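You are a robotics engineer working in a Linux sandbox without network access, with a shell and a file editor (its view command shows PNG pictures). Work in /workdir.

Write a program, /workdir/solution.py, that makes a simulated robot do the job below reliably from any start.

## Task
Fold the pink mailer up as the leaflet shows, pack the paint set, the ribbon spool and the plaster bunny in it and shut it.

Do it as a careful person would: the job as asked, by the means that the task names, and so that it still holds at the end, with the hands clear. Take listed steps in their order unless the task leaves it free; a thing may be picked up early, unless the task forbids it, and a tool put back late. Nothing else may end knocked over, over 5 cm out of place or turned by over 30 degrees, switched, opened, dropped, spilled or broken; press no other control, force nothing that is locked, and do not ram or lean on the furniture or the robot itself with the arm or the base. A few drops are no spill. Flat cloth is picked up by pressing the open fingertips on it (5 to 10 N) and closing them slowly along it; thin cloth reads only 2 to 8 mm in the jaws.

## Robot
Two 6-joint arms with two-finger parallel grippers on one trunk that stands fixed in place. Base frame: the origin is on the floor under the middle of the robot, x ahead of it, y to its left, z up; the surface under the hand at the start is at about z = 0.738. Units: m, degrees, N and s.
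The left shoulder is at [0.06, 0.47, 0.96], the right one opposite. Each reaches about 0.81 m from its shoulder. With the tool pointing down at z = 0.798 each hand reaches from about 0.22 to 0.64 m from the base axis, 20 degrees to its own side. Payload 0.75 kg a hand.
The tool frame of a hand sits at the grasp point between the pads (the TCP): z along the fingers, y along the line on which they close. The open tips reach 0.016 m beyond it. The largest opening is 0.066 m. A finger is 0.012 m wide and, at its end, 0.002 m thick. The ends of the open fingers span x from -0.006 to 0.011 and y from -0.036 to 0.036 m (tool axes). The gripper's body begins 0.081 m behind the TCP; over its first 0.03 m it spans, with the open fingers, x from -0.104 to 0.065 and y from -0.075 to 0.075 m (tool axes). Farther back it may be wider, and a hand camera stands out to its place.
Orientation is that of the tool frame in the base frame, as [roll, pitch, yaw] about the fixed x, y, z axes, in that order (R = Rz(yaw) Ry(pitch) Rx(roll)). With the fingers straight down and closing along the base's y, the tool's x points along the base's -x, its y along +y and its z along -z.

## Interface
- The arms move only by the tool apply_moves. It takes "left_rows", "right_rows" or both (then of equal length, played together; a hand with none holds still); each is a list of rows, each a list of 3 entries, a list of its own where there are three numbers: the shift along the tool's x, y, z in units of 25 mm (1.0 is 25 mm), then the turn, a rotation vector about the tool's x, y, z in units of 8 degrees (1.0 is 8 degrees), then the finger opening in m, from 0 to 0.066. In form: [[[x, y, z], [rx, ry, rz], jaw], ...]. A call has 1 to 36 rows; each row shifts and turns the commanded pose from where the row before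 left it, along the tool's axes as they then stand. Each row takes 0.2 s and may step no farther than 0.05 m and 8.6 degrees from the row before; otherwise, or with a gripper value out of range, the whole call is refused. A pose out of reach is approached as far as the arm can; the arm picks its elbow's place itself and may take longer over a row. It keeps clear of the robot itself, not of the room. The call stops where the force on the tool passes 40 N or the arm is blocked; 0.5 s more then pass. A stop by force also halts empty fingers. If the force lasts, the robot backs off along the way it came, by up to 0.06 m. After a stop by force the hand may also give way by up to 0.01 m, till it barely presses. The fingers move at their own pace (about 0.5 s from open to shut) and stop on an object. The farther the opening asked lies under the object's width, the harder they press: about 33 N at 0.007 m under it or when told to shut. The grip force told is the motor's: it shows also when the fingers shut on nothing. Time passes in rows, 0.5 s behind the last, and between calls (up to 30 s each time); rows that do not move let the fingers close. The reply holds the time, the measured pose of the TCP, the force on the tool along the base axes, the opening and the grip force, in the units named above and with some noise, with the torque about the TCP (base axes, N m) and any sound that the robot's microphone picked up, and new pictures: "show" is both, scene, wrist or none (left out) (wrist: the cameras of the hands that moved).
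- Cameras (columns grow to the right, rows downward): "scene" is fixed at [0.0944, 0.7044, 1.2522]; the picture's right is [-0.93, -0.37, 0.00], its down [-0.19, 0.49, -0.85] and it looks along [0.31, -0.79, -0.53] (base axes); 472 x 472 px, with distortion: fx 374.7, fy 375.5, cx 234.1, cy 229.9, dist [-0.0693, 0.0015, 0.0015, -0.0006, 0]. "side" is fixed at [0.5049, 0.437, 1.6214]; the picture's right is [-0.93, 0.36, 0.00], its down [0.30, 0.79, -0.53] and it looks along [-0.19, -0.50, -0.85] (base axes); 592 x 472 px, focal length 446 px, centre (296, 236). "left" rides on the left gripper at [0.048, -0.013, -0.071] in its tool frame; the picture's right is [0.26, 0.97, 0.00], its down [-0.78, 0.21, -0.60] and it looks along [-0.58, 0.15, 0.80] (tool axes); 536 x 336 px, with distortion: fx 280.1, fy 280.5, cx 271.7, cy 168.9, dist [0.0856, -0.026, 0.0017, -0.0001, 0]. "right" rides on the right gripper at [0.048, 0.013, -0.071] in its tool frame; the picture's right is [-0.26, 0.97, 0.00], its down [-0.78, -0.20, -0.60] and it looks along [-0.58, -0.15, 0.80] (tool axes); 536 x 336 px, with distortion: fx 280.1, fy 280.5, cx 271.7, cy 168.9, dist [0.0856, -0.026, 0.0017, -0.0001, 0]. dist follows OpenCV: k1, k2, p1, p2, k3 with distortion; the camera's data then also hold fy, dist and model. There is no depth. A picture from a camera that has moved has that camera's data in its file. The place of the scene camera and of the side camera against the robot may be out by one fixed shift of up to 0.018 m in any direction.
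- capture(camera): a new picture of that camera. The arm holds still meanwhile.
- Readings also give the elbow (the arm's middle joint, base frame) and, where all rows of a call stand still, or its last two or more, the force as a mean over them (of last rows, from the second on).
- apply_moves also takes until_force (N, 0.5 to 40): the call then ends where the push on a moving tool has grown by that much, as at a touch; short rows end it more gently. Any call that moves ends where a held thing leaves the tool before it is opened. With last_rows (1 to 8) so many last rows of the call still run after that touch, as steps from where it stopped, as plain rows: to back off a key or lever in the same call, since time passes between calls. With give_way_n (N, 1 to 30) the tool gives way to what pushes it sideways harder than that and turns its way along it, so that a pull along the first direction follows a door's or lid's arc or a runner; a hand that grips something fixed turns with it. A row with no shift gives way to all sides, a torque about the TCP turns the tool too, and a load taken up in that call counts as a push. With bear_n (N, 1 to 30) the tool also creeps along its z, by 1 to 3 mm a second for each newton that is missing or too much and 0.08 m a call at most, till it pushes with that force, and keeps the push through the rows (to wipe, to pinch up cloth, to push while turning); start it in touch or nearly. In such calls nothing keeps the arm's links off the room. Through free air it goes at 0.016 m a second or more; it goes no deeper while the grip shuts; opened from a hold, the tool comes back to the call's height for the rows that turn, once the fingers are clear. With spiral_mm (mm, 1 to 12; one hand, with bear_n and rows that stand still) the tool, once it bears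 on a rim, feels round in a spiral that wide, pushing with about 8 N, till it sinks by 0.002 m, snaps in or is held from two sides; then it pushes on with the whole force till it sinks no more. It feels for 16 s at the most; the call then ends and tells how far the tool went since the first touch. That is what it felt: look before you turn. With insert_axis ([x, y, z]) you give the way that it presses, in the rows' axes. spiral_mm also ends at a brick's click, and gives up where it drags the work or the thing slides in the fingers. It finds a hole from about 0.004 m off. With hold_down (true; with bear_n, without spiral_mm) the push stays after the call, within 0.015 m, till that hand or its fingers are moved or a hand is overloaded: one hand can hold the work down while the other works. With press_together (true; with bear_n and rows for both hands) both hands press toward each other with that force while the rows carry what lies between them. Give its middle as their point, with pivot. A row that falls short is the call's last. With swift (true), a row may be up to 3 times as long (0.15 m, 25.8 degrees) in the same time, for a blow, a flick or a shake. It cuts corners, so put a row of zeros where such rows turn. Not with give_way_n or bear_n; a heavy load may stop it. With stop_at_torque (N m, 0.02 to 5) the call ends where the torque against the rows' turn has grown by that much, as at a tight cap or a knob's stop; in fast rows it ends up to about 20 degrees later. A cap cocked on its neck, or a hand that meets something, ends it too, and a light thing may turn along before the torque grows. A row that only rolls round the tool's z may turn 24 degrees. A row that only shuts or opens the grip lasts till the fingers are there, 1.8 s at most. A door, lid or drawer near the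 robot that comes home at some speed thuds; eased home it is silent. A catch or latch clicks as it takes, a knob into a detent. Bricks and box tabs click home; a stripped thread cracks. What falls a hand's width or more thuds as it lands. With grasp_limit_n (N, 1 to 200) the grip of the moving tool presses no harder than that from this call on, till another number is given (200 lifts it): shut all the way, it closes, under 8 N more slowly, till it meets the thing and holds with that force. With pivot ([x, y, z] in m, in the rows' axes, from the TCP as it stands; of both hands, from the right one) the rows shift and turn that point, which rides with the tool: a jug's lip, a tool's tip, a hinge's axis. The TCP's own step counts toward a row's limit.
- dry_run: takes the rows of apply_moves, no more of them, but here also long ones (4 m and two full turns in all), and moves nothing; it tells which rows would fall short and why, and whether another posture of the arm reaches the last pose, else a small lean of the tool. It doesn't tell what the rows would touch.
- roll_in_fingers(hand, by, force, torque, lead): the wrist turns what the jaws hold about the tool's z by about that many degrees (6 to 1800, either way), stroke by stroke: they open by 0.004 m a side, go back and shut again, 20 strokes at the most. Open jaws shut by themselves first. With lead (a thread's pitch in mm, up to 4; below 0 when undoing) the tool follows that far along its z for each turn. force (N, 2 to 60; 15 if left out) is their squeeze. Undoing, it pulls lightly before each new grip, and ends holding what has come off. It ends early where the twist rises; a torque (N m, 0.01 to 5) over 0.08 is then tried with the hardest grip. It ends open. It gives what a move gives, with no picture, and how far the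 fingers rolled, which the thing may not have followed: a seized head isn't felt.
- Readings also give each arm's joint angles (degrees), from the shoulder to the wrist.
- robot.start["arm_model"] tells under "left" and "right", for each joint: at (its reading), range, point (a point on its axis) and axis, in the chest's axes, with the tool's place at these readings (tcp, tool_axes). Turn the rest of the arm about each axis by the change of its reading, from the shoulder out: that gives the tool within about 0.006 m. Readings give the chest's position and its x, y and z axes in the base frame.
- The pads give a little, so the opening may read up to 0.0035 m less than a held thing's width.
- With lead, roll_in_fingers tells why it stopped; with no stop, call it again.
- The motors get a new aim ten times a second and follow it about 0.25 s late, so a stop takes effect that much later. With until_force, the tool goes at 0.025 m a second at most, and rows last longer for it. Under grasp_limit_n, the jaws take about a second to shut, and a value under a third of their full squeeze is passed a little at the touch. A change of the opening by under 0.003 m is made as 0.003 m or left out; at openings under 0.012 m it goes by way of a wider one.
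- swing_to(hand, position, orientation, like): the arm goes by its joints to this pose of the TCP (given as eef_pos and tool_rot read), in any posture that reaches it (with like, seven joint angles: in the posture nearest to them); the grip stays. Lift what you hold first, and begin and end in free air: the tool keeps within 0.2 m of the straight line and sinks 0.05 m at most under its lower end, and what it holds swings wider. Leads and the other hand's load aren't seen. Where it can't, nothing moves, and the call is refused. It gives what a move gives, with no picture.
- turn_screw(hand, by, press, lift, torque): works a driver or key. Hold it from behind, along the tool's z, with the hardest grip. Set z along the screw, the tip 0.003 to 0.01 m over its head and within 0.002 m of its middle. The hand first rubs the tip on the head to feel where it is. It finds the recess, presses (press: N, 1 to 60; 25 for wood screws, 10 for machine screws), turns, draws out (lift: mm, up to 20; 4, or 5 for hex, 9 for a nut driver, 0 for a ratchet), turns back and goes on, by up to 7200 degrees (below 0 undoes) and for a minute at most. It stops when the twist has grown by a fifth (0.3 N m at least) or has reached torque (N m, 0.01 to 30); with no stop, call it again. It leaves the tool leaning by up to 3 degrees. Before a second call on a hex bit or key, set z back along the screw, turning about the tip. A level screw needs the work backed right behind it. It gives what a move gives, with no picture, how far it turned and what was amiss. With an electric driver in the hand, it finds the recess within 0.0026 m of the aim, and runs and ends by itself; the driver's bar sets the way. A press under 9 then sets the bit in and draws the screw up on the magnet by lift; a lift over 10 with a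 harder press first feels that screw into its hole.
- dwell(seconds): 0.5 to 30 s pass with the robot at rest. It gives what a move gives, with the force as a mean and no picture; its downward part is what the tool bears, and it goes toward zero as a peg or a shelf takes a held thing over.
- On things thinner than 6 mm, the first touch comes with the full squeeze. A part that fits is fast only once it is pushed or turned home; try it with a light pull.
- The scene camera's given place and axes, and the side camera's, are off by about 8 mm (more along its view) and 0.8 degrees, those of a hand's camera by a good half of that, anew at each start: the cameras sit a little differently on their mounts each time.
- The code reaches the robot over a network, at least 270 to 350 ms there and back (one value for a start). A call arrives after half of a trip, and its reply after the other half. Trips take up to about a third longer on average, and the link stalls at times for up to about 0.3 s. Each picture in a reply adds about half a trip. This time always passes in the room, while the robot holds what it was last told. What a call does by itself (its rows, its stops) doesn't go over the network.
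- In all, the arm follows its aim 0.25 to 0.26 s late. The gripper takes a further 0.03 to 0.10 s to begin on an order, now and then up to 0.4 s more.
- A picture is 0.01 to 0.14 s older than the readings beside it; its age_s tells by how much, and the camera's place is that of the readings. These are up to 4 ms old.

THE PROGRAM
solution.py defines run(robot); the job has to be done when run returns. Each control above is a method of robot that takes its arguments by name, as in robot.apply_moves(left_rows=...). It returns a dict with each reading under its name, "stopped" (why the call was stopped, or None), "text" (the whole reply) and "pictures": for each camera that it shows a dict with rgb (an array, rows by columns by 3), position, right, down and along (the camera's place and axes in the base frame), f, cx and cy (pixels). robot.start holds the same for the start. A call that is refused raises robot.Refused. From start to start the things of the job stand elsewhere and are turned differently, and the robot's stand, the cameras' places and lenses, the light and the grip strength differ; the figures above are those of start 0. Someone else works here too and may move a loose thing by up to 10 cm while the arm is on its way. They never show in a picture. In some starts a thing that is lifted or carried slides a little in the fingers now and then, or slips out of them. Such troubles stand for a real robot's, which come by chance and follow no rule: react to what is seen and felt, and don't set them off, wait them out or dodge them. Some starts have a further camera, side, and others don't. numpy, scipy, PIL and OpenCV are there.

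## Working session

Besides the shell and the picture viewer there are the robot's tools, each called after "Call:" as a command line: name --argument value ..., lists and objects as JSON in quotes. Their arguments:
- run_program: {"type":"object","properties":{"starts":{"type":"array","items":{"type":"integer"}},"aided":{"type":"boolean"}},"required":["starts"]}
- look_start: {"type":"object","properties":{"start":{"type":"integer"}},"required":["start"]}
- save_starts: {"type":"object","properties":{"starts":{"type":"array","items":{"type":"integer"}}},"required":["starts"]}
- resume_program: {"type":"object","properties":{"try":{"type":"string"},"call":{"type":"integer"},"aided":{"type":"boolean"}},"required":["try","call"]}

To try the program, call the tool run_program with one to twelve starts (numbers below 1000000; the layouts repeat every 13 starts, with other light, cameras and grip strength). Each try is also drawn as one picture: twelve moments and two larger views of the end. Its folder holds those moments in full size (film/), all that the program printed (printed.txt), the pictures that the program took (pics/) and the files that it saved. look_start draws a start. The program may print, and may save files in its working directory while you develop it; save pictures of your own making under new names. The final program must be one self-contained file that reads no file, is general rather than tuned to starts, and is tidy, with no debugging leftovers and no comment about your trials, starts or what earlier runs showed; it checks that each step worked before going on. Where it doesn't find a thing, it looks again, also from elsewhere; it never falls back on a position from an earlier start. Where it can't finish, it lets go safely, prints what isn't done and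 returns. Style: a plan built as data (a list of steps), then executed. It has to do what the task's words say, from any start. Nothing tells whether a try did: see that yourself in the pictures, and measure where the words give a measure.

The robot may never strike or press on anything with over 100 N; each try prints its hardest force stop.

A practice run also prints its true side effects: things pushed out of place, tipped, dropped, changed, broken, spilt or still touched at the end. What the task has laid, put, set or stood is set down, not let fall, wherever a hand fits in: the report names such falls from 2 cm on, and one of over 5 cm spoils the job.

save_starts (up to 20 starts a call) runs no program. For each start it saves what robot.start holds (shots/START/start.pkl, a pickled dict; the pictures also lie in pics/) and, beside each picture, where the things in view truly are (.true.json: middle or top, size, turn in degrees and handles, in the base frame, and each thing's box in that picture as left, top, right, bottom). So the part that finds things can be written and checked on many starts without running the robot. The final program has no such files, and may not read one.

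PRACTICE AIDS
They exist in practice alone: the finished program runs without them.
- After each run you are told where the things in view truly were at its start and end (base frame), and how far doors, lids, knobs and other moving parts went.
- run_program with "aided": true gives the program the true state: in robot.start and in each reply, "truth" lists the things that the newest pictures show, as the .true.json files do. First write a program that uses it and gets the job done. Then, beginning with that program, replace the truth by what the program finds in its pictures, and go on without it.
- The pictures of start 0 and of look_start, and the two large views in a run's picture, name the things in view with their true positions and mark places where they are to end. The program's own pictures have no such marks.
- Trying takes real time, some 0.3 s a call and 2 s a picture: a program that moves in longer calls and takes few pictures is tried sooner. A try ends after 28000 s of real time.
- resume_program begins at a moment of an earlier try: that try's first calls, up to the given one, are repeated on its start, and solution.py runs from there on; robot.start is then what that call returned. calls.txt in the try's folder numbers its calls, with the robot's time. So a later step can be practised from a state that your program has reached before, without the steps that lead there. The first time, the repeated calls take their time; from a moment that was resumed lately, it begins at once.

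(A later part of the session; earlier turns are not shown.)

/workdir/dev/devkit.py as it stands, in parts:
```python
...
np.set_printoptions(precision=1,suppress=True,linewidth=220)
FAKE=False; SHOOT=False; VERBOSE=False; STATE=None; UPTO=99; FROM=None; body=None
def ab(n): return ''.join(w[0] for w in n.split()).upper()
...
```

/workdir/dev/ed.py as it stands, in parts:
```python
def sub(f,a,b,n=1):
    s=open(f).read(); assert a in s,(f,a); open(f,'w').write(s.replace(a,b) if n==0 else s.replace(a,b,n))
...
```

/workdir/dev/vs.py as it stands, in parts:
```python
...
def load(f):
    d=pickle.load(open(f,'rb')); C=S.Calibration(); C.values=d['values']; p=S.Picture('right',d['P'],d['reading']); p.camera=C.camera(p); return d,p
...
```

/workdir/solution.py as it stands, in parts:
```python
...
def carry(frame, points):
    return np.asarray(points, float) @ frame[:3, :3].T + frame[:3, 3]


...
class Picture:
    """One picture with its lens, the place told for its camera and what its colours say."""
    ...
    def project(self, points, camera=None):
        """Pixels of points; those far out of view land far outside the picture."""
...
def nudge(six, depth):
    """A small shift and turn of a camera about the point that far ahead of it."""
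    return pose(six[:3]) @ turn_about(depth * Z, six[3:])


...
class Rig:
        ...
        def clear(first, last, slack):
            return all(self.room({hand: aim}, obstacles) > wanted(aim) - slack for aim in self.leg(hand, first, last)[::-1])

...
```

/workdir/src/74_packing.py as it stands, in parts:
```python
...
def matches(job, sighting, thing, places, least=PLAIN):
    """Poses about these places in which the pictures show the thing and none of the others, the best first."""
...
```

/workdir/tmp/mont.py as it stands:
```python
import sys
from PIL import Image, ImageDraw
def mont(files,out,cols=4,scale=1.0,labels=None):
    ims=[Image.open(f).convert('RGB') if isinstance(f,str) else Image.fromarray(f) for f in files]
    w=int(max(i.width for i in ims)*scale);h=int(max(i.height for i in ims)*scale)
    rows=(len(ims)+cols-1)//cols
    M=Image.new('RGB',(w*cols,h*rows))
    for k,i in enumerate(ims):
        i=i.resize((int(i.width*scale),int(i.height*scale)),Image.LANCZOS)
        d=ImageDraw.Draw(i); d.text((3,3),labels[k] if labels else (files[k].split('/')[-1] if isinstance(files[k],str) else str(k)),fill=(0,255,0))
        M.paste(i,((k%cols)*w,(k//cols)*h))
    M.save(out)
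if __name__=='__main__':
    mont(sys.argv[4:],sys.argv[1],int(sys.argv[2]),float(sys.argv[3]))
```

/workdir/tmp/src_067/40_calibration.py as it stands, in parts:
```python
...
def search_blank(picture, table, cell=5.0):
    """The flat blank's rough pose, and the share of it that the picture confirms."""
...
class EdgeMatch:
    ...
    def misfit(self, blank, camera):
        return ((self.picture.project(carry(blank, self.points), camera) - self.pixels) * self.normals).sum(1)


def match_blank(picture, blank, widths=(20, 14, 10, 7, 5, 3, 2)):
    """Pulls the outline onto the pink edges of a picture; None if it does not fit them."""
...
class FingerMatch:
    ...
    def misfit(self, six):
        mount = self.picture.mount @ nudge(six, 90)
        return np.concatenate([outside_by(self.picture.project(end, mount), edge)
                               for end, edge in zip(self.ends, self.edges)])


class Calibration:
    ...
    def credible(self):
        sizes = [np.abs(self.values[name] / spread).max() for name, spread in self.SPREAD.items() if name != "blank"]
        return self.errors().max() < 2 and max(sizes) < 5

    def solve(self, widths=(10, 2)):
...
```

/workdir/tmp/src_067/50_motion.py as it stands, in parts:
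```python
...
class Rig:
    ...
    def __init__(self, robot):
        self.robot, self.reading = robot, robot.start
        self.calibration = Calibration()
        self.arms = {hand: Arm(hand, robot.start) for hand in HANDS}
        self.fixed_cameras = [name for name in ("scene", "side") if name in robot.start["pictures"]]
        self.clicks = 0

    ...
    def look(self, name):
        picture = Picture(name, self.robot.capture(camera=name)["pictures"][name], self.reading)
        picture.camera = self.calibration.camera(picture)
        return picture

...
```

View /workdir/tmp/v.png

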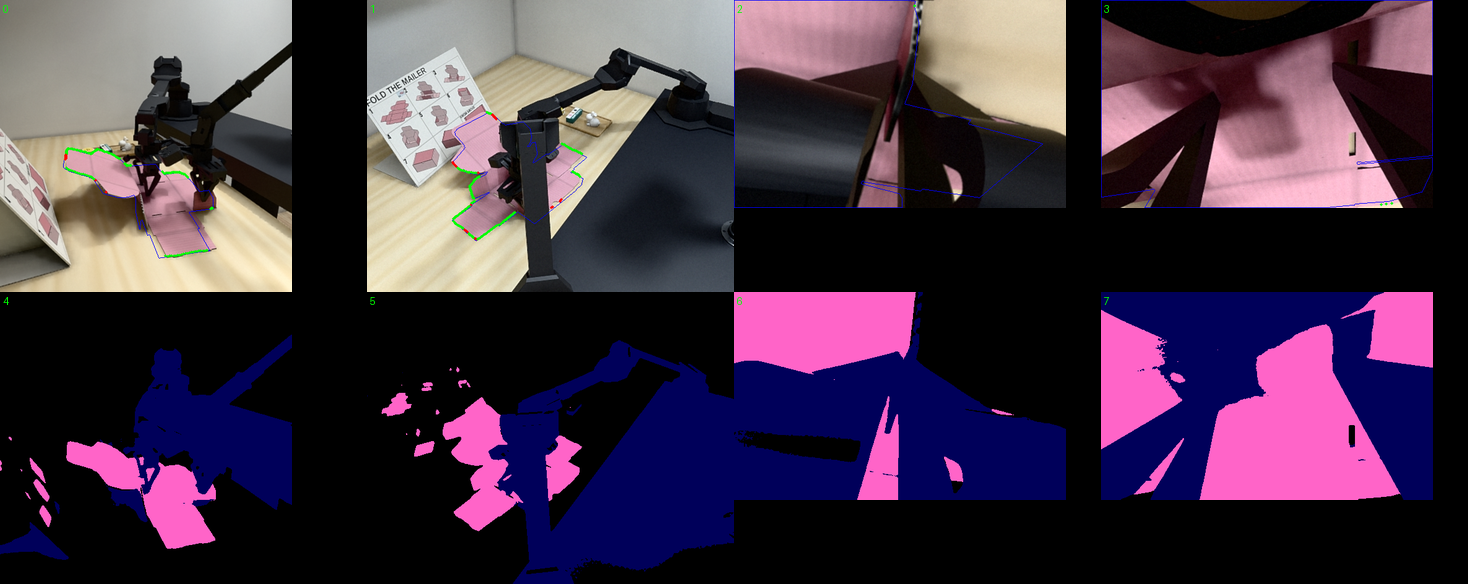

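```bash
cd /workdir && cat src/40_calibration.py src/55_survey.py; python3 - <<'E'
import sys,pickle,numpy as np,cv2,glob; sys.path[:0]=['/workdir','tmp']
import solution as S
np.set_printoptions(precision=1,suppress=True,linewidth=200)
for d in sorted(glob.glob('runs/06[57]_*')):
    st=pickle.load(open(d+'/state_1.pkl','rb')); v=st['values']
    print(d[5:],{k:np.round(x,1) for k,x in v.items() if k in('scene','side')} if isinstance(v,dict) else v.shape)
E
```

```text
# ---------------------------------------------------------------- calibration on the flat blank

HALF_OUTLINE = np.array([
    (-117.5, 0), (-118.8, 5), (-122.5, 8.7), (-127.5, 10), (-127.5, 91), (-125.5, 91.5), (-124, 120),
    (-110, 145), (-66, 145), (-62, 141), (-60.3, 141), (-60.3, 163.7), (-55.5, 163.7), (-53, 237.2),
    (-40, 237.2), (-39, 238.5), (-23, 238.5), (-22, 237.2), (22, 237.2), (23, 238.5), (39, 238.5),
    (40, 237.2), (53, 237.2), (55.5, 163.7), (60.3, 163.7), (60.3, 141), (62, 141), (66, 145),
    (110, 145), (124, 120), (125.5, 91.5), (128, 91), (128, 84), (130.7, 84), (133.7, 97), (140.2, 110),
    (150.2, 122), (165, 134.2), (178.5, 142.3), (214, 142.3), (234, 84), (242, 83), (242, 78.2),
    (286, 77.5), (293, 76), (299, 71.7), (303, 66), (304.5, 59), (304.5, 0)])
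OUTLINE = np.vstack([HALF_OUTLINE, HALF_OUTLINE[-2:0:-1] * (1, -1)])
TABLE_ROUGHLY = 739.0


def outline_points(spacing=3.0):
    """Points along the upper edge of the flat blank, and the edge's direction at each."""
    points, directions = [], []
    for a, b in zip(OUTLINE, np.roll(OUTLINE, -1, 0)):
        length = np.linalg.norm(b - a)
        if length > 6:
            for t in np.linspace(2, length - 2, int(length / spacing)):
                points.append([*(a + unit(b - a) * t), CARD])
                directions.append([*unit(b - a), 0])
    return np.array(points), np.array(directions)


EDGE_POINTS, EDGE_DIRECTIONS = outline_points()


def search_blank(picture, table, cell=5.0):
    """The flat blank's rough pose, and the share of it that the picture confirms."""
    xs, ys = np.arange(-250, 1050, cell), np.arange(-750, 750, cell)
    pixels = picture.project(np.stack([*np.meshgrid(xs, ys), np.full((len(ys), len(xs)), table + CARD)], -1))
    seen = picture.shows(pixels, 0) * (1 - sample(picture.dark, pixels))
    evidence = (seen * (2 * sample(picture.pink, pixels) - 1)).astype(np.float32)
    radius, best = int(345 / cell), (-np.inf, None)
    for yaw in range(-180, 180, 3):
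        shape = np.zeros((2 * radius + 1,) * 2, np.float32)
        corners = OUTLINE @ turn(yaw * Z)[:2, :2].T / cell + radius
        cv2.fillPoly(shape, [np.round(corners * 16).astype(np.int32)], 1.0, shift=4)
        _, score, _, (i, j) = cv2.minMaxLoc(cv2.matchTemplate(evidence, shape / shape.sum(), cv2.TM_CCORR))
        if score > best[0]:
            best = score, level_pose(xs[i + radius], ys[j + radius], table, yaw)
    return best


@dataclass
class EdgeMatch:
    """Points of the blank's outline and where a picture shows them."""
    picture: Picture
    points: np.ndarray
    pixels: np.ndarray
    normals: np.ndarray

    def misfit(self, blank, camera):
        return ((self.picture.project(carry(blank, self.points), camera) - self.pixels) * self.normals).sum(1)


def match_blank(picture, blank, widths=(20, 14, 10, 7, 5, 3, 2)):
    """Pulls the outline onto the pink edges of a picture; None if it does not fit them."""
    edge, outward = mask_edge(picture.pink, picture.hidden)
    if len(edge) < 100:
        return None
    spread, six = np.array([10, 10, 10, 3, 3, 3.0]), np.zeros(6)

    def drawn():
        camera = picture.camera @ nudge(six, 90)
        pixels = picture.project(carry(blank, EDGE_POINTS), camera)
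        along = unit(picture.project(carry(blank, EDGE_POINTS + 0.1 * EDGE_DIRECTIONS), camera) - pixels)
        return pixels, along[:, ::-1] * (1, -1)

    def refit(match, width):
        return fit(lambda x: match.misfit(blank, picture.camera @ nudge(x, 90)) / width, six, spread, rounds=8)

    for width in widths:
        pixels, normals = drawn()
        gap, nearest = cKDTree(np.c_[pixels, 2 * width * normals]).query(np.c_[edge, 2 * width * outward][::2])
        near = gap < 4 * width
        six = refit(EdgeMatch(picture, EDGE_POINTS[nearest[near]], edge[::2][near], normals[nearest[near]]), width / 2)
    for _ in range(3):
        pixels, normals = drawn()
        offset, step = edge_offsets(picture.pinkness, pixels, normals)
        clear = picture.shows(pixels) & (sample(picture.hidden, pixels) < 0.1)
        good = clear & (step > 0.5 * np.median(picture.pinkness[picture.pink]))
        if good.sum() < max(60, 0.5 * clear.sum()):
            return None
        match = EdgeMatch(picture, EDGE_POINTS[good], (pixels + normals * offset[:, None])[good], normals[good])
        six = refit(match, 0.7)
    return match if np.median(np.abs(match.misfit(blank, picture.camera @ nudge(six, 90)))) < 0.5 else None


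def finger_end(side, gap):
    """Corners of the last 30 mm of a finger, in the hand's frame."""
    return np.array([(x, side * (gap / 2 + y), z) for xs, ys, z in
                     (((-5, 5), (0, 1.5), 0), ((-14.9, 11.4), (2.55, 13.6), -30)) for x in xs for y in ys])


def outside_by(corners, pixels):
    """Signed distance of pixels from the convex hull of the corners."""
    hull = corners[cv2.convexHull(corners.astype(np.float32), returnPoints=False)[:, 0]]
    normals = unit(np.roll(hull, -1, 0) - hull)[:, ::-1] * (1, -1)
    return ((pixels[:, None] - hull) * normals).sum(2).max(1)


class FingerMatch:
    """The edges of a hand's own fingertips, which stay put in all pictures of its camera."""

    def __init__(self, pictures):
        self.picture = first = pictures[0]
        self.ends = [finger_end(side, first.gaps[first.name]) for side in (1, -1)]
        red = np.percentile([picture.smooth[..., 0] for picture in pictures], 60, axis=0)
        black = red < 0.6 * np.percentile(red, 80)
        labels = ndimage.label(black)[0]
        edge, outward = mask_edge(black & (np.bincount(labels.ravel())[labels] > 3000), np.zeros_like(black))
        edge += outward * edge_offsets(-red, edge, outward)[0][:, None]
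        self.edges, self.six = [], np.zeros(6)
        tips = [first.project(end[:4].mean(0), first.mount) for end in self.ends]
        for end, tip in zip(self.ends, tips):
            near = edge[np.linalg.norm(edge - tip, axis=1) < 75]
            if len(near) < 30:
                raise Trouble(f"the {first.name} camera does not show the fingertips")
            ahead = near @ unit(tip - first.project(end[4:].mean(0), first.mount))
            self.edges.append(edge[np.linalg.norm(edge - near[ahead.argmax()], axis=1) < 55])
        for width in (20, 5, 1):
            self.six = fit(lambda x: self.misfit(x) / width, self.six, np.array([5, 5, 5, 0.1, 0.1, 0.1]))

    def misfit(self, six):
        mount = self.picture.mount @ nudge(six, 90)
        return np.concatenate([outside_by(self.picture.project(end, mount), edge)
                               for end, edge in zip(self.ends, self.edges)])


class Calibration:
    """How the joints and the cameras truly differ from their readings."""

    SPREAD = {"blank": [50, 50, 8, 20], "scene": [9, 9, 12, 0.7, 0.7, 0.7], "side": [9, 9, 12, 0.7, 0.7, 0.7],
              "left": [4, 4, 4, 0.35, 0.35, 0.35], "right": [4, 4, 4, 0.35, 0.35, 0.35],
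              "left joints": [1, 1, 1, 2, 2, 2], "right joints": [1, 1, 1, 2, 2, 2]}

    def __init__(self):
        self.values = {name: np.zeros(len(spread)) for name, spread in self.SPREAD.items()}
        self.matches, self.fingers = [], {}

    @property
    def blank(self):
        return level_pose(*self.values["blank"])

    def true_pose(self, hand, joints):
        return forward(hand, joints + self.values[hand + " joints"])

    def joints_for(self, hand, tip):
        joints = backward(hand, tip)
        return None if joints is None else joints - self.values[hand + " joints"]

    def camera(self, picture, values=None):
        values, name = values or self.values, picture.name
        if name not in HANDS:
            return picture.told @ nudge(values[name], 0)
        return forward(name, picture.joints[name] + values[name + " joints"]) @ picture.mount @ nudge(values[name], 90)

    def errors(self):
        return np.array([np.median(np.abs(m.misfit(self.blank, self.camera(m.picture)))) for m in self.matches])

    def credible(self):
        sizes = [np.abs(self.values[name] / spread).max() for name, spread in self.SPREAD.items() if name != "blank"]
        return self.errors().max() < 2 and max(sizes) < 5

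    def solve(self, widths=(10, 2)):
        cuts = np.cumsum([len(spread) for spread in self.SPREAD.values()])[:-1]
        spread = np.concatenate(list(self.SPREAD.values()))
        middle = np.zeros(len(spread))
        middle[:4] = *self.values["blank"][:2], TABLE_ROUGHLY, self.values["blank"][3]

        def misfit(x):
            values = dict(zip(self.SPREAD, np.split(x, cuts)))
            blank = level_pose(*values["blank"])
            return np.concatenate([m.misfit(blank, self.camera(m.picture, values))[::2] for m in self.matches]
                                  + [match.misfit(values[hand]) for hand, match in self.fingers.items()])

        for width in widths:
            found = fit(lambda x: misfit(x) / width, np.concatenate(list(self.values.values())), spread, middle, 12)
            self.values = dict(zip(self.SPREAD, np.split(found, cuts)))



# ---------------------------------------------------------------- calibrating

HOME = hand_pose((330, 300, 980), twist=120)
VIEWS = (((0, 200, 230), -90, 0, 90), ((70, 110, 150), 0, 10, 130), ((0, 130, 130), -130, 25, 60),
         ((10, 60, 130), -60, 15, 180), ((100, 160, 140), -150, 20, 20), ((-10, 170, 120), -10, 25, 150),
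         ((40, 190, 150), 150, 12, 80))


def calibrate(rig):
    """Looks at the flat blank from many sides to learn where it, the cameras and the fingers truly are."""
    rig.calibration = calibration = Calibration()
    rig.move({hand: [Aim(mirrored(hand, HOME), OPEN)] for hand in HANDS}, speed=200)
    for hand in HANDS:
        rig.anchor(hand)
    pictures = [rig.look(name) for name in rig.fixed_cameras]
    finds = [search_blank(picture, TABLE_ROUGHLY) for picture in pictures]
    blank = max(finds, key=lambda find: find[0])[1]
    calibration.values["blank"] = np.r_[blank[:3, 3], yaw_of(blank)]
    calibration.matches += filter(None, [match_blank(picture, find[1], (7, 5, 3, 2)) for picture, find in zip(pictures, finds)])
    for hand in HANDS:
        pictures, matched = [], 0
        for view in VIEWS:
            tip = shifted(mirrored(hand, hand_pose(*view)), (320, blank[1, 3] / 2, TABLE_ROUGHLY))
            if rig.leeway(hand, tip) < 0:
                continue
            rig.move({hand: [Aim(tip)]}, speed=150, rest=1)
            rig.settle(hand, tries=0)
            pictures.append(rig.look(hand))
            match = match_blank(pictures[-1], calibration.blank if matched else search_blank(pictures[-1], TABLE_ROUGHLY)[1])
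            if match:
                matched += 1
                calibration.matches.append(match)
                calibration.solve()
        rig.move({hand: [Aim(mirrored(hand, HOME))]}, speed=200)
        if matched < 5:
            raise Trouble(f"the {hand} camera does not find the flat mailer")
        calibration.fingers[hand] = FingerMatch(pictures)
        calibration.values[hand] = calibration.fingers[hand].six
        calibration.solve()
    if not calibration.credible():
        raise Trouble("the pictures of the flat mailer do not agree")
065_start0 {'scene': array([-10.1,  -8.1,   0.3,   0.5,   0.5,   0.1]), 'side': array([-5.2,  4.9,  1.9,  0.1, -0.1, -0. ])}
065_start1 {'scene': array([-9.9, -5.6,  2.2, -0.1, -0.2,  0.4]), 'side': array([12.1,  0.5, -5.5, -0.2,  0.4, -0.2])}
065_start10 {'scene': array([ -7.3, -11. ,  14.7,   0.5,   0.4,  -0.7]), 'side': array([-0.3, -4.3,  5.8,  0.1, -0.3, -0.8])}
065_start11 {'scene': array([ 0.5, -6.8, -9.1, -0.2,  0.2,  0.5]), 'side': array([ 2. , -2.6, -9.9,  0. , -0.2,  0.3])}
065_start12 {'scene': array([-1.3, -2.5, -7. ,  0.2, -0.5, -0.5]), 'side': array([ 1. , -2.7, -0.7,  0.3, -0. , -0.4])}
065_start2 {'scene': array([ -6.6, -12.5,  16.1,   0.1,   0.2,   0.3]), 'side': array([-7.3, -3.7,  5.2, -0.2, -0.3,  0. ])}
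065_start3 {'scene': array([-2.8, -8.3, -0.5,  0. ,  0. ,  0.2]), 'side': array([-4.6,  2.9, -4. , -0.1, -0.2, -0.2])}
065_start4 {'scene': array([ 3.3, -2.2, -6.9, -1.2,  0.6,  0.7]), 'side': array([ 0.2,  2.3, -8.7, -0. ,  0.4,  0.1])}
065_start5 {'scene': array([ 0.3, -8.2,  4.5, -0.3,  0.1, -1. ]), 'side': array([10.9, -0.8, -2.2, -0.1, -0.2, -0.1])}
065_start6 {'scene': array([ 0.3,  1.9, 12. ,  0.2,  0.7,  0.3]), 'side': array([-0. ,  0.2,  4.7, -0.1,  0.5, -0.1])}
065_start7 {'scene': array([-10.5,  -0.8,  -5.5,  -0.3,  -0.1,   0.4]), 'side': array([ 3.7,  5.3, -9.9, -0.5, -0.6,  0.2])}
065_start8 {'scene': array([  4. , -11.4,  11.4,  -0.2,  -0.5,  -0.2]), 'side': array([-2.7, -5. , -0.5,  0.5,  0.1, -0. ])}
067_start10 {'scene': array([ -8.1, -11. ,  15.1,   0.4,   0.4,  -0.7]), 'side': array([-0.6, -4.2,  6.4,  0. , -0.3, -0.8])}
067_start11 {'scene': array([ 0.4, -6.9, -9.5, -0.2,  0.2,  0.5]), 'side': array([  2.1,  -2.5, -10.3,   0. ,  -0.2,   0.3])}
067_start13 {'scene': array([-15.7,  -5.6,   2.7,  -0.1,   0.3,  -0.7]), 'side': array([-8.2,  1.2, -0.7,  0. , -0.1,  0.4])}
067_start14 {'scene': array([ 1.5, -5.3, -1.4, -0.1, -0.9, -0.1]), 'side': array([ 0.6, -2. ,  1.2,  0.1,  0.1,  0.2])}
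067_start15 {'scene': array([ 2.1, -3.8, -4. , -1. ,  0.5, -0.2]), 'side': array([  4.9,  -4. , -13.1,   0.1,   0.1,   0.3])}
067_start16 {'scene': array([ 3.3, -1.8, -7.2,  0.2, -1.1, -0.3]), 'side': array([ 0.,  0., -0.,  0.,  0., -0.])}
067_start18 {'scene': array([ 0.4,  2.8, -2.6, -0.7,  0.4, -0.3]), 'side': array([ 0.7, -0.4,  6.8,  0.2,  0.1, -0.2])}
067_start19 {'scene': array([ 2. ,  1.4, 10.8, -0.8,  0.4,  0.3]), 'side': array([ 1.9, -2.8,  4.5,  0.3,  0.2, -0.1])}
067_start21 {'scene': array([-11.7,  -6. ,  10. ,   0.1,  -0.7,   0. ]), 'side': array([16.2, -4.5, 11.3,  0. , -0.1, -0.7])}
067_start25 {'scene': array([ 9.1, -2.2, -9.5, -1. , -0.3, -0.3]), 'side': array([-1.7,  0.1, -0.6,  0.2, -0.3, -0.3])}
```

```bash
cd /workdir && ls runs/067_start16/pics | head -14 | tr '\n' ' '; python3 - <<'E'
import sys,pickle,numpy as np,cv2,glob,json; sys.path[:0]=['/workdir','tmp']
import solution as S
from mont import mont
from PIL import Image
np.set_printoptions(precision=1,suppress=True,linewidth=200)
src=open('src/40_calibration.py').read(); i=src.index('def match_blank'); j=src.index('def finger_end')
code=src[i:j].replace("            return None\n        match","            print('few',good.sum(),clear.sum(),end=' '); return None\n        match").replace("    return match if","    print(good.sum(),clear.sum(),round(np.median(np.abs(match.misfit(blank, picture.camera @ nudge(six, 90)))),2),end=' | ')\n    return match if")
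exec(code,S.__dict__)
for d in sorted(glob.glob('runs/067_*')):
    st=pickle.load(open(d+'/state_1.pkl','rb')); print(d[5:],end=' ')
    for n in('scene','side'):
        f=sorted(glob.glob(f'{d}/pics/*_{n}.png'),key=lambda f:int(f.split('/')[-1].split('_')[0]))[1]
        q=json.load(open(f[:-3]+'json')); q['rgb']=np.array(Image.open(f).convert('RGB')); p=S.Picture(n,q,st['reading'])
        sc,B=S.search_blank(p,739); S.match_blank(p,B,(7,5,3,2))
        if d.endswith('16') and n=='side':
            a=p.rgb.copy(); cv2.polylines(a,[p.project(S.carry(B,np.insert(S.OUTLINE,2,3,axis=1))).round().astype(np.int32)],1,(0,0,255)); mont([a,np.uint8(p.pink[...,None]*[255,100,200]+p.dark[...,None]*[0,0,90])],'tmp/v.png',2,1)
    print()
E
```

```text
000_left.json 000_left.png 000_right.json 000_right.png 000_scene.json 000_scene.png 000_side.json 000_side.png 004_scene.json 004_scene.png 005_side.json 005_side.png 007_left.json 007_left.png 067_start10 425 455 0.11 | 330 349 0.12 | 
067_start11 433 450 0.13 | 422 433 0.14 | 
067_start13 392 414 0.15 | 313 324 0.1 | 
067_start14 456 468 0.14 | 389 403 0.09 | 
067_start15 458 493 0.1 | 468 481 0.14 | 
067_start16 431 440 0.13 | few 32 56 
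067_start18 485 498 0.15 | 256 263 0.13 | 
067_start19 439 493 0.12 | 283 399 0.17 | 
067_start21 485 520 0.11 | 353 373 0.16 | 
067_start25 506 551 0.11 | 390 400 0.17 | 
```

View /workdir/tmp/v.png

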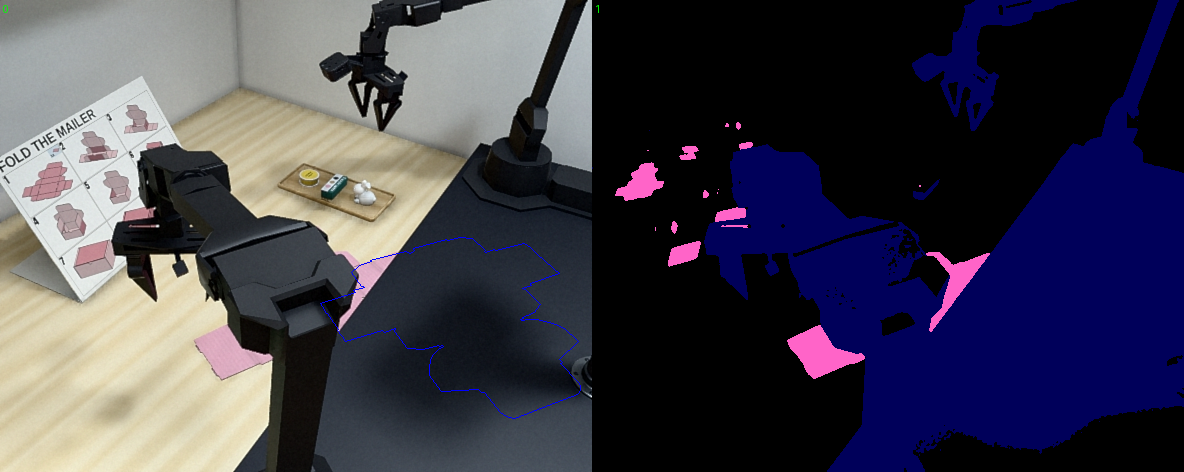

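```bash
cd /workdir && python3 - <<'E'
import sys; sys.path.insert(0,'dev')
from ed import *
f='src/40_calibration.py'
sub(f,'''    def errors(self):''','''    def points_seen(self, name):
        return sum(len(match.points) for match in self.matches if match.picture.name == name)

    def errors(self):''')
f='src/55_survey.py'
sub(f,'''    pictures = [rig.look(name) for name in rig.fixed_cameras]
    finds''','''    fixed = [name for name in ("scene", "side") if name in rig.robot.start["pictures"]]
    pictures = [rig.look(name) for name in fixed]
    finds''')
sub(f,'''                calibration.matches.append(match)
                calibration.solve()
''','''                calibration.matches.append(match)
                calibration.solve()
                calibration.matches += filter(None, [match_blank(rig.look(name), calibration.blank, (10, 7, 5, 3, 2))
                                                     for name in fixed if calibration.points_seen(name) < 250])
''')
sub(f,'''    if not calibration.credible():''','''    rig.fixed_cameras = [name for name in fixed if calibration.points_seen(name) > 150]
    if not (rig.fixed_cameras and calibration.credible()):''')
f='src/50_motion.py'
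sub(f,'''        self.fixed_cameras = [name for name in ("scene", "side") if name in robot.start["pictures"]]
        self.clicks = 0''','''        self.fixed_cameras, self.clicks = [], 0''')
f='dev/devkit.py'
sub(f,"    st=None\n","    st=None\n    if NOSIDE: robot.start['pictures'].pop('side',None)\n")
sub(f,"FAKE=False;","NOSIDE=False; FAKE=False;")
E
./mk; ls shots; for d in shots/*; do ls $d/pics | grep -c side; done | tr '\n' ' '
```

```text
0
1
10
11
12
13
14
15
16
17
18
19
2
3
4
5
6
7
8
9
3 3 3 3 3 3 3 3 3 3 3 3 3 3 3 3 3 3 3 3 
```

Call:
save_starts --starts '[100,101,102,103,104,105,106,107,108,109,110,111,112,5000,5001,77777,123456,500000,900001,999999]'

```text
shots/100: start.pkl, pics/000_scene.true.json, pics/000_right.true.json, pics/000_left.true.json, pics/000_side.true.json
shots/101: start.pkl, pics/000_scene.true.json, pics/000_right.true.json, pics/000_left.true.json, pics/000_side.true.json
shots/102: start.pkl, pics/000_scene.true.json, pics/000_right.true.json, pics/000_left.true.json, pics/000_side.true.json
shots/103: start.pkl, pics/000_scene.true.json, pics/000_right.true.json, pics/000_left.true.json, pics/000_side.true.json
shots/104: start.pkl, pics/000_scene.true.json, pics/000_right.true.json, pics/000_left.true.json, pics/000_side.true.json
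shots/105: start.pkl, pics/000_scene.true.json, pics/000_right.true.json, pics/000_left.true.json, pics/000_side.true.json
shots/106: start.pkl, pics/000_scene.true.json, pics/000_right.true.json, pics/000_left.true.json, pics/000_side.true.json
shots/107: start.pkl, pics/000_scene.true.json, pics/000_right.true.json, pics/000_left.true.json, pics/000_side.true.json
shots/108: start.pkl, pics/000_scene.true.json, pics/000_right.true.json, pics/000_left.true.json, pics/000_side.true.json
shots/109: start.pkl, pics/000_scene.true.json, pics/000_right.true.json, pics/000_left.true.json, pics/000_side.true.json
shots/110: start.pkl, pics/000_scene.true.json, pics/000_right.true.json, pics/000_left.true.json, pics/000_side.true.json
shots/111: start.pkl, pics/000_scene.true.json, pics/000_right.true.json, pics/000_left.true.json, pics/000_side.true.json
shots/112: start.pkl, pics/000_scene.true.json, pics/000_right.true.json, pics/000_left.true.json, pics/000_side.true.json
shots/5000: start.pkl, pics/000_scene.true.json, pics/000_right.true.json, pics/000_left.true.json, pics/000_side.true.json
shots/5001: start.pkl, pics/000_scene.true.json, pics/000_right.true.json, pics/000_left.true.json, pics/000_side.true.json
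shots/77777: start.pkl, pics/000_scene.true.json, pics/000_right.true.json, pics/000_left.true.json, pics/000_side.true.json
shots/123456: start.pkl, pics/000_scene.true.json, pics/000_right.true.json, pics/000_left.true.json, pics/000_side.true.json
shots/500000: start.pkl, pics/000_scene.true.json, pics/000_right.true.json, pics/000_left.true.json, pics/000_side.true.json
shots/900001: start.pkl, pics/000_scene.true.json, pics/000_right.true.json, pics/000_left.true.json, pics/000_side.true.json
shots/999999: start.pkl, pics/000_scene.true.json, pics/000_right.true.json, pics/000_left.true.json, pics/000_side.true.json
```

```bash
cd /workdir && echo "NOSIDE=True" > dev/exp.py && ./mk && cp -r src tmp/src_068 && du -sh runs && df -h . | tail -1
```

```text
3.3G	runs
/dev/vda        252G  4.9G   77G   6% /
```

Call:
run_program --starts '[14,15,16,19,21,17,20,22,23,24,26,31]' --aided true

```text
start 14: the program ran to its end; ended at 1782 s after 822 calls; force stops 0; side effects: none; picture: runs/069_start14/film.png
truly, at the start (base frame, m): pink mailer middle [0.308, 0.037, 0.745], turned -105.0 degrees; paint set middle [0.463, -0.341, 0.76], turned -177.0 degrees; pink mailer inside top [0.312, 0.036, 0.747], turned -105.0 degrees; ribbon spool middle [0.463, -0.271, 0.759], turned 180.0 degrees; plaster bunny middle [0.462, -0.421, 0.778], turned -90.0 degrees; pink mailer back wall middle [0.399, 0.013, 0.745], turned to -0.0 degrees (shut 90.0, open 0.0); pink mailer right back ear middle [0.367, -0.099, 0.745], turned to 0.0 degrees (shut 90.0, open 0.0); pink mailer right outer wall middle [0.275, -0.086, 0.745], turned to -0.0 degrees (shut 90.0, open 0.0); pink mailer lid middle [0.488, -0.011, 0.745], turned to -0.0 degrees (shut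 90.0, open 0.0); pink mailer left back ear middle [0.427, 0.126, 0.745], turned to 0.0 degrees (shut 90.0, open 0.0); pink mailer front wall middle [0.218, 0.062, 0.745], turned to 0.0 degrees (shut 90.0, open 0.0); pink mailer left outer wall middle [0.341, 0.161, 0.745], turned to -0.0 degrees (shut 90.0, open 0.0); pink mailer right wall top middle [0.265, -0.123, 0.745], turned to 0.0 degrees (shut 90.0, open 0.0); pink mailer right lid wing middle [0.46, -0.115, 0.745], turned to 0.0 degrees (shut 90.0, open 0.0); pink mailer right front ear middle [0.189, -0.051, 0.745], turned to -0.0 degrees (shut 90.0, open 0.0); pink mailer left lid wing middle [0.515, 0.093, 0.745], turned to 0.0 degrees (shut 90.0, open 0.0)
truly, at the end (base frame, m): pink mailer middle [0.359, 0.063, 0.745], turned -78.0 degrees; paint set middle [0.373, 0.017, 0.758], turned -167.0 degrees; pink mailer inside top [0.363, 0.063, 0.747], turned -78.0 degrees; ribbon spool middle [0.34, 0.11, 0.757], turned 175.0 degrees; plaster bunny middle [0.374, 0.065, 0.776], turned 11.0 degrees; pink mailer left wall top middle [0.341, 0.151, 0.815], turned to 88.4 degrees (shut 90.0, open 0.0); pink mailer left back ear middle [0.372, 0.157, 0.778], turned to 89.5 degrees (shut 90.0, open 0.0); pink mailer left outer wall middle [0.34, 0.154, 0.78], turned to 89.6 degrees (shut 90.0, open 0.0); pink mailer left lid wing middle [0.344, 0.144, 0.786], turned to 89.2 degrees (shut 90.0, open 0.0); pink mailer left inner wall middle [0.342, 0.147, 0.781], turned to 91.0 degrees (shut 90.0, open 0.0); pink mailer left front ear middle [0.309, 0.144, 0.779], turned to 89.5 degrees (shut 90.0, open 0.0); packing tray middle [0.463, -0.346, 0.75], turned 180.0 degrees; pink mailer lid middle [0.359, 0.063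, 0.812], turned to 91.2 degrees (shut 90.0, open 0.0); pink mailer back wall middle [0.416, 0.075, 0.78], turned to 91.1 degrees (shut 90.0, open 0.0); pink mailer right wall top middle [0.378, -0.026, 0.815], turned to 87.0 degrees (shut 90.0, open 0.0); pink mailer tuck flap middle [0.304, 0.051, 0.779], turned to 88.5 degrees (shut 90.0, open 0.0)
truly, parts that move: pink mailer back wall turns from 90 (shut) to 0 (open) degrees: -0 at the start, -0.6 to 151 on the way, 91.1 at the end; pink mailer right back ear turns from 90 (shut) to 0 (open) degrees: 0 at the start, -44 to 144.6 on the way, 89.5 at the end; pink mailer right outer wall turns from 90 (shut) to 0 (open) degrees: -0 at the start, -2.2 to 90.4 on the way, 89.6 at the end; pink mailer lid turns from 90 (shut) to 0 (open) degrees: -0 at the start, -95 to 91.2 on the way, 91.2 at the end; pink mailer left back ear turns from 90 (shut) to 0 (open) degrees: 0 at the start, -45.6 to 150.1 on the way, 89.5 at the end; pink mailer front wall turns from 90 (shut) to 0 (open) degrees: 0 at the start, 0 to 148.3 on the way, 89.3 at the end; pink mailer left outer wall turns from 90 (shut) to 0 (open) degrees: -0 at the start, -3 to 90.4 on the way, 89.6 at the end; pink mailer right wall top turns from 90 (shut) to 0 (open) degrees: 0 at the start, -0.6 to 88 on the way, 87 at the end

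start 15: the program ran to its end; ended at 1707 s after 830 calls; force stops 0; side effects: none; picture: runs/069_start15/film.png
truly, at the start (base frame, m): pink mailer middle [0.322, 0.016, 0.739], turned -62.0 degrees; paint set middle [0.387, -0.375, 0.753], turned -38.0 degrees; pink mailer inside top [0.325, 0.018, 0.74], turned -62.0 degrees; ribbon spool middle [0.341, -0.428, 0.752], turned -41.0 degrees; plaster bunny middle [0.44, -0.316, 0.772], turned 49.0 degrees; pink mailer front wall middle [0.239, -0.027, 0.739], turned to 0.0 degrees (shut 90.0, open 0.0); packing tray middle [0.39, -0.372, 0.743], turned -41.0 degrees; pink mailer right front ear middle [0.294, -0.13, 0.739], turned to -0.0 degrees (shut 90.0, open 0.0); pink mailer right outer wall middle [0.381, -0.098, 0.739], turned to -0.0 degrees (shut 90.0, open 0.0); pink mailer right wall top middle [0.398, -0.131, 0.739], turned to 0.0 degrees (shut 90.0, open 0.0); pink mailer left front ear middle [0.186, 0.076, 0.739], turned to -0.0 degrees (shut 90.0, open 0.0); pink mailer back wall middle [0.405, 0.059, 0.739], turned to -0.0 degrees (shut 90.0, open 0.0); pink mailer left outer wall middle [0.262, 0.129, 0.739], turned to -0.0 degrees (shut 90.0, open 0.0); pink mailer right back ear middle [0.457, -0.045, 0.739], turned to 0.0 degrees (shut 90.0, open 0.0); pink mailer right inner wall middle [0.416, -0.164, 0.739], turned to 0.0 degrees (shut 90.0, open 0.0); pink mailer left wall top middle [0.245, 0.163, 0.739], turned to 0.0 degrees (shut 90.0, open 0.0)
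truly, at the end (base frame, m): pink mailer middle [0.377, 0.063, 0.739], turned -78.0 degrees; paint set middle [0.387, 0.018, 0.751], turned 12.0 degrees; pink mailer inside top [0.381, 0.064, 0.74], turned -78.0 degrees; ribbon spool middle [0.359, 0.109, 0.75], turned -83.0 degrees; plaster bunny middle [0.394, 0.068, 0.77], turned 11.0 degrees; pink mailer left wall top middle [0.357, 0.151, 0.808], turned to 86.6 degrees (shut 90.0, open 0.0); pink mailer left outer wall middle [0.357, 0.155, 0.774], turned to 89.6 degrees (shut 90.0, open 0.0); pink mailer left lid wing middle [0.36, 0.144, 0.78], turned to 89.2 degrees (shut 90.0, open 0.0); pink mailer left back ear middle [0.389, 0.158, 0.771], turned to 89.5 degrees (shut 90.0, open 0.0); pink mailer left inner wall middle [0.358, 0.148, 0.774], turned to 92.8 degrees (shut 90.0, open 0.0); pink mailer left front ear middle [0.325, 0.144, 0.772], turned to 89.5 degrees (shut 90.0, open 0.0); packing tray middle [0.39, -0.372, 0.743], turned -41.0 degrees; pink mailer lid middle [0.377, 0.063, 0.805], turned to 91.2 degrees (shut 90.0, open 0.0); pink mailer back wall middle [0.434, 0.076, 0.773], turned to 91.1 degrees (shut 90.0, open 0.0); pink mailer right wall top middle [0.396, -0.025, 0.808], turned to 87.9 degrees (shut 90.0, open 0.0); pink mailer tuck flap middle [0.322, 0.051, 0.772], turned to 88.4 degrees (shut 90.0, open 0.0)
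truly, parts that move: pink mailer front wall turns from 90 (shut) to 0 (open) degrees: 0 at the start, 0 to 147.7 on the way, 89.3 at the end; pink mailer right front ear turns from 90 (shut) to 0 (open) degrees: -0 at the start, -30.4 to 145.1 on the way, 89.5 at the end; pink mailer right outer wall turns from 90 (shut) to 0 (open) degrees: -0 at the start, -4.4 to 90.4 on the way, 89.6 at the end; pink mailer right wall top turns from 90 (shut) to 0 (open) degrees: 0 at the start, 0 to 88.8 on the way, 87.9 at the end; pink mailer left front ear turns from 90 (shut) to 0 (open) degrees: -0 at the start, -49 to 146.9 on the way, 89.5 at the end; pink mailer back wall turns from 90 (shut) to 0 (open) degrees: -0 at the start, -0.4 to 153.3 on the way, 91.1 at the end; pink mailer left outer wall turns from 90 (shut) to 0 (open) degrees: -0 at the start, -3 to 90.4 on the way, 89.6 at the end; pink mailer right back ear turns from 90 (shut) to 0 (open) degrees: 0 at the start, -50.5 to 147.8 on the way, 89.5 at the end

start 16: the program ran to its end; ended at 1721 s after 830 calls; force stops 0; side effects: none; picture: runs/069_start16/film.png
truly, at the start (base frame, m): pink mailer middle [0.274, -0.003, 0.738], turned -116.0 degrees; paint set middle [0.438, -0.365, 0.753], turned 91.0 degrees; pink mailer inside top [0.278, -0.005, 0.74], turned -116.0 degrees; ribbon spool middle [0.508, -0.368, 0.752], turned 88.0 degrees; plaster bunny middle [0.358, -0.361, 0.772], turned 178.0 degrees; pink mailer back wall middle [0.358, -0.045, 0.738], turned to -0.0 degrees (shut 90.0, open 0.0); pink mailer front wall middle [0.191, 0.038, 0.738], turned to 0.0 degrees (shut 90.0, open 0.0); pink mailer left outer wall middle [0.331, 0.112, 0.738], turned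 to -0.0 degrees (shut 90.0, open 0.0); packing tray middle [0.433, -0.365, 0.743], turned 88.0 degrees; pink mailer left back ear middle [0.408, 0.06, 0.738], turned to 0.0 degrees (shut 90.0, open 0.0); pink mailer right outer wall middle [0.217, -0.118, 0.738], turned to -0.0 degrees (shut 90.0, open 0.0); pink mailer left front ear middle [0.243, 0.142, 0.738], turned to -0.0 degrees (shut 90.0, open 0.0); pink mailer right back ear middle [0.305, -0.148, 0.738], turned to 0.0 degrees (shut 90.0, open 0.0); pink mailer left wall top middle [0.348, 0.146, 0.738], turned to 0.0 degrees (shut 90.0, open 0.0); pink mailer right front ear middle [0.14, -0.066, 0.738], turned to -0.0 degrees (shut 90.0, open 0.0); pink mailer lid middle [0.44, -0.085, 0.738], turned to -0.0 degrees (shut 90.0, open 0.0)
truly, at the end (base frame, m): pink mailer middle [0.376, 0.059, 0.738], turned -78.0 degrees; paint set middle [0.385, 0.016, 0.751], turned -169.0 degrees; pink mailer inside top [0.38, 0.06, 0.74], turned -78.0 degrees; plaster bunny middle [0.395, 0.063, 0.77], turned -170.0 degrees; pink mailer left wall top middle [0.357, 0.147, 0.808], turned to 88.3 degrees (shut 90.0, open 0.0); pink mailer left lid wing middle [0.36, 0.14, 0.779], turned to 89.2 degrees (shut 90.0, open 0.0); pink mailer left outer wall middle [0.357, 0.151, 0.773], turned to 89.6 degrees (shut 90.0, open 0.0); pink mailer left back ear middle [0.389, 0.154, 0.771], turned to 89.5 degrees (shut 90.0, open 0.0); pink mailer left inner wall middle [0.358, 0.144, 0.774], turned to 91.1 degrees (shut 90.0, open 0.0); packing tray middle [0.433, -0.365, 0.743], turned 88.0 degrees; pink mailer lid middle [0.376, 0.059, 0.805], turned to 91.2 degrees (shut 90.0, open 0.0); pink mailer back wall middle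 [0.433, 0.071, 0.773], turned to 91.1 degrees (shut 90.0, open 0.0); pink mailer right wall top middle [0.395, -0.029, 0.808], turned to 87.4 degrees (shut 90.0, open 0.0); pink mailer tuck flap middle [0.321, 0.047, 0.772], turned to 88.4 degrees (shut 90.0, open 0.0); pink mailer front wall middle [0.318, 0.047, 0.773], turned to 89.3 degrees (shut 90.0, open 0.0); pink mailer right outer wall middle [0.396, -0.032, 0.773], turned to 89.6 degrees (shut 90.0, open 0.0)
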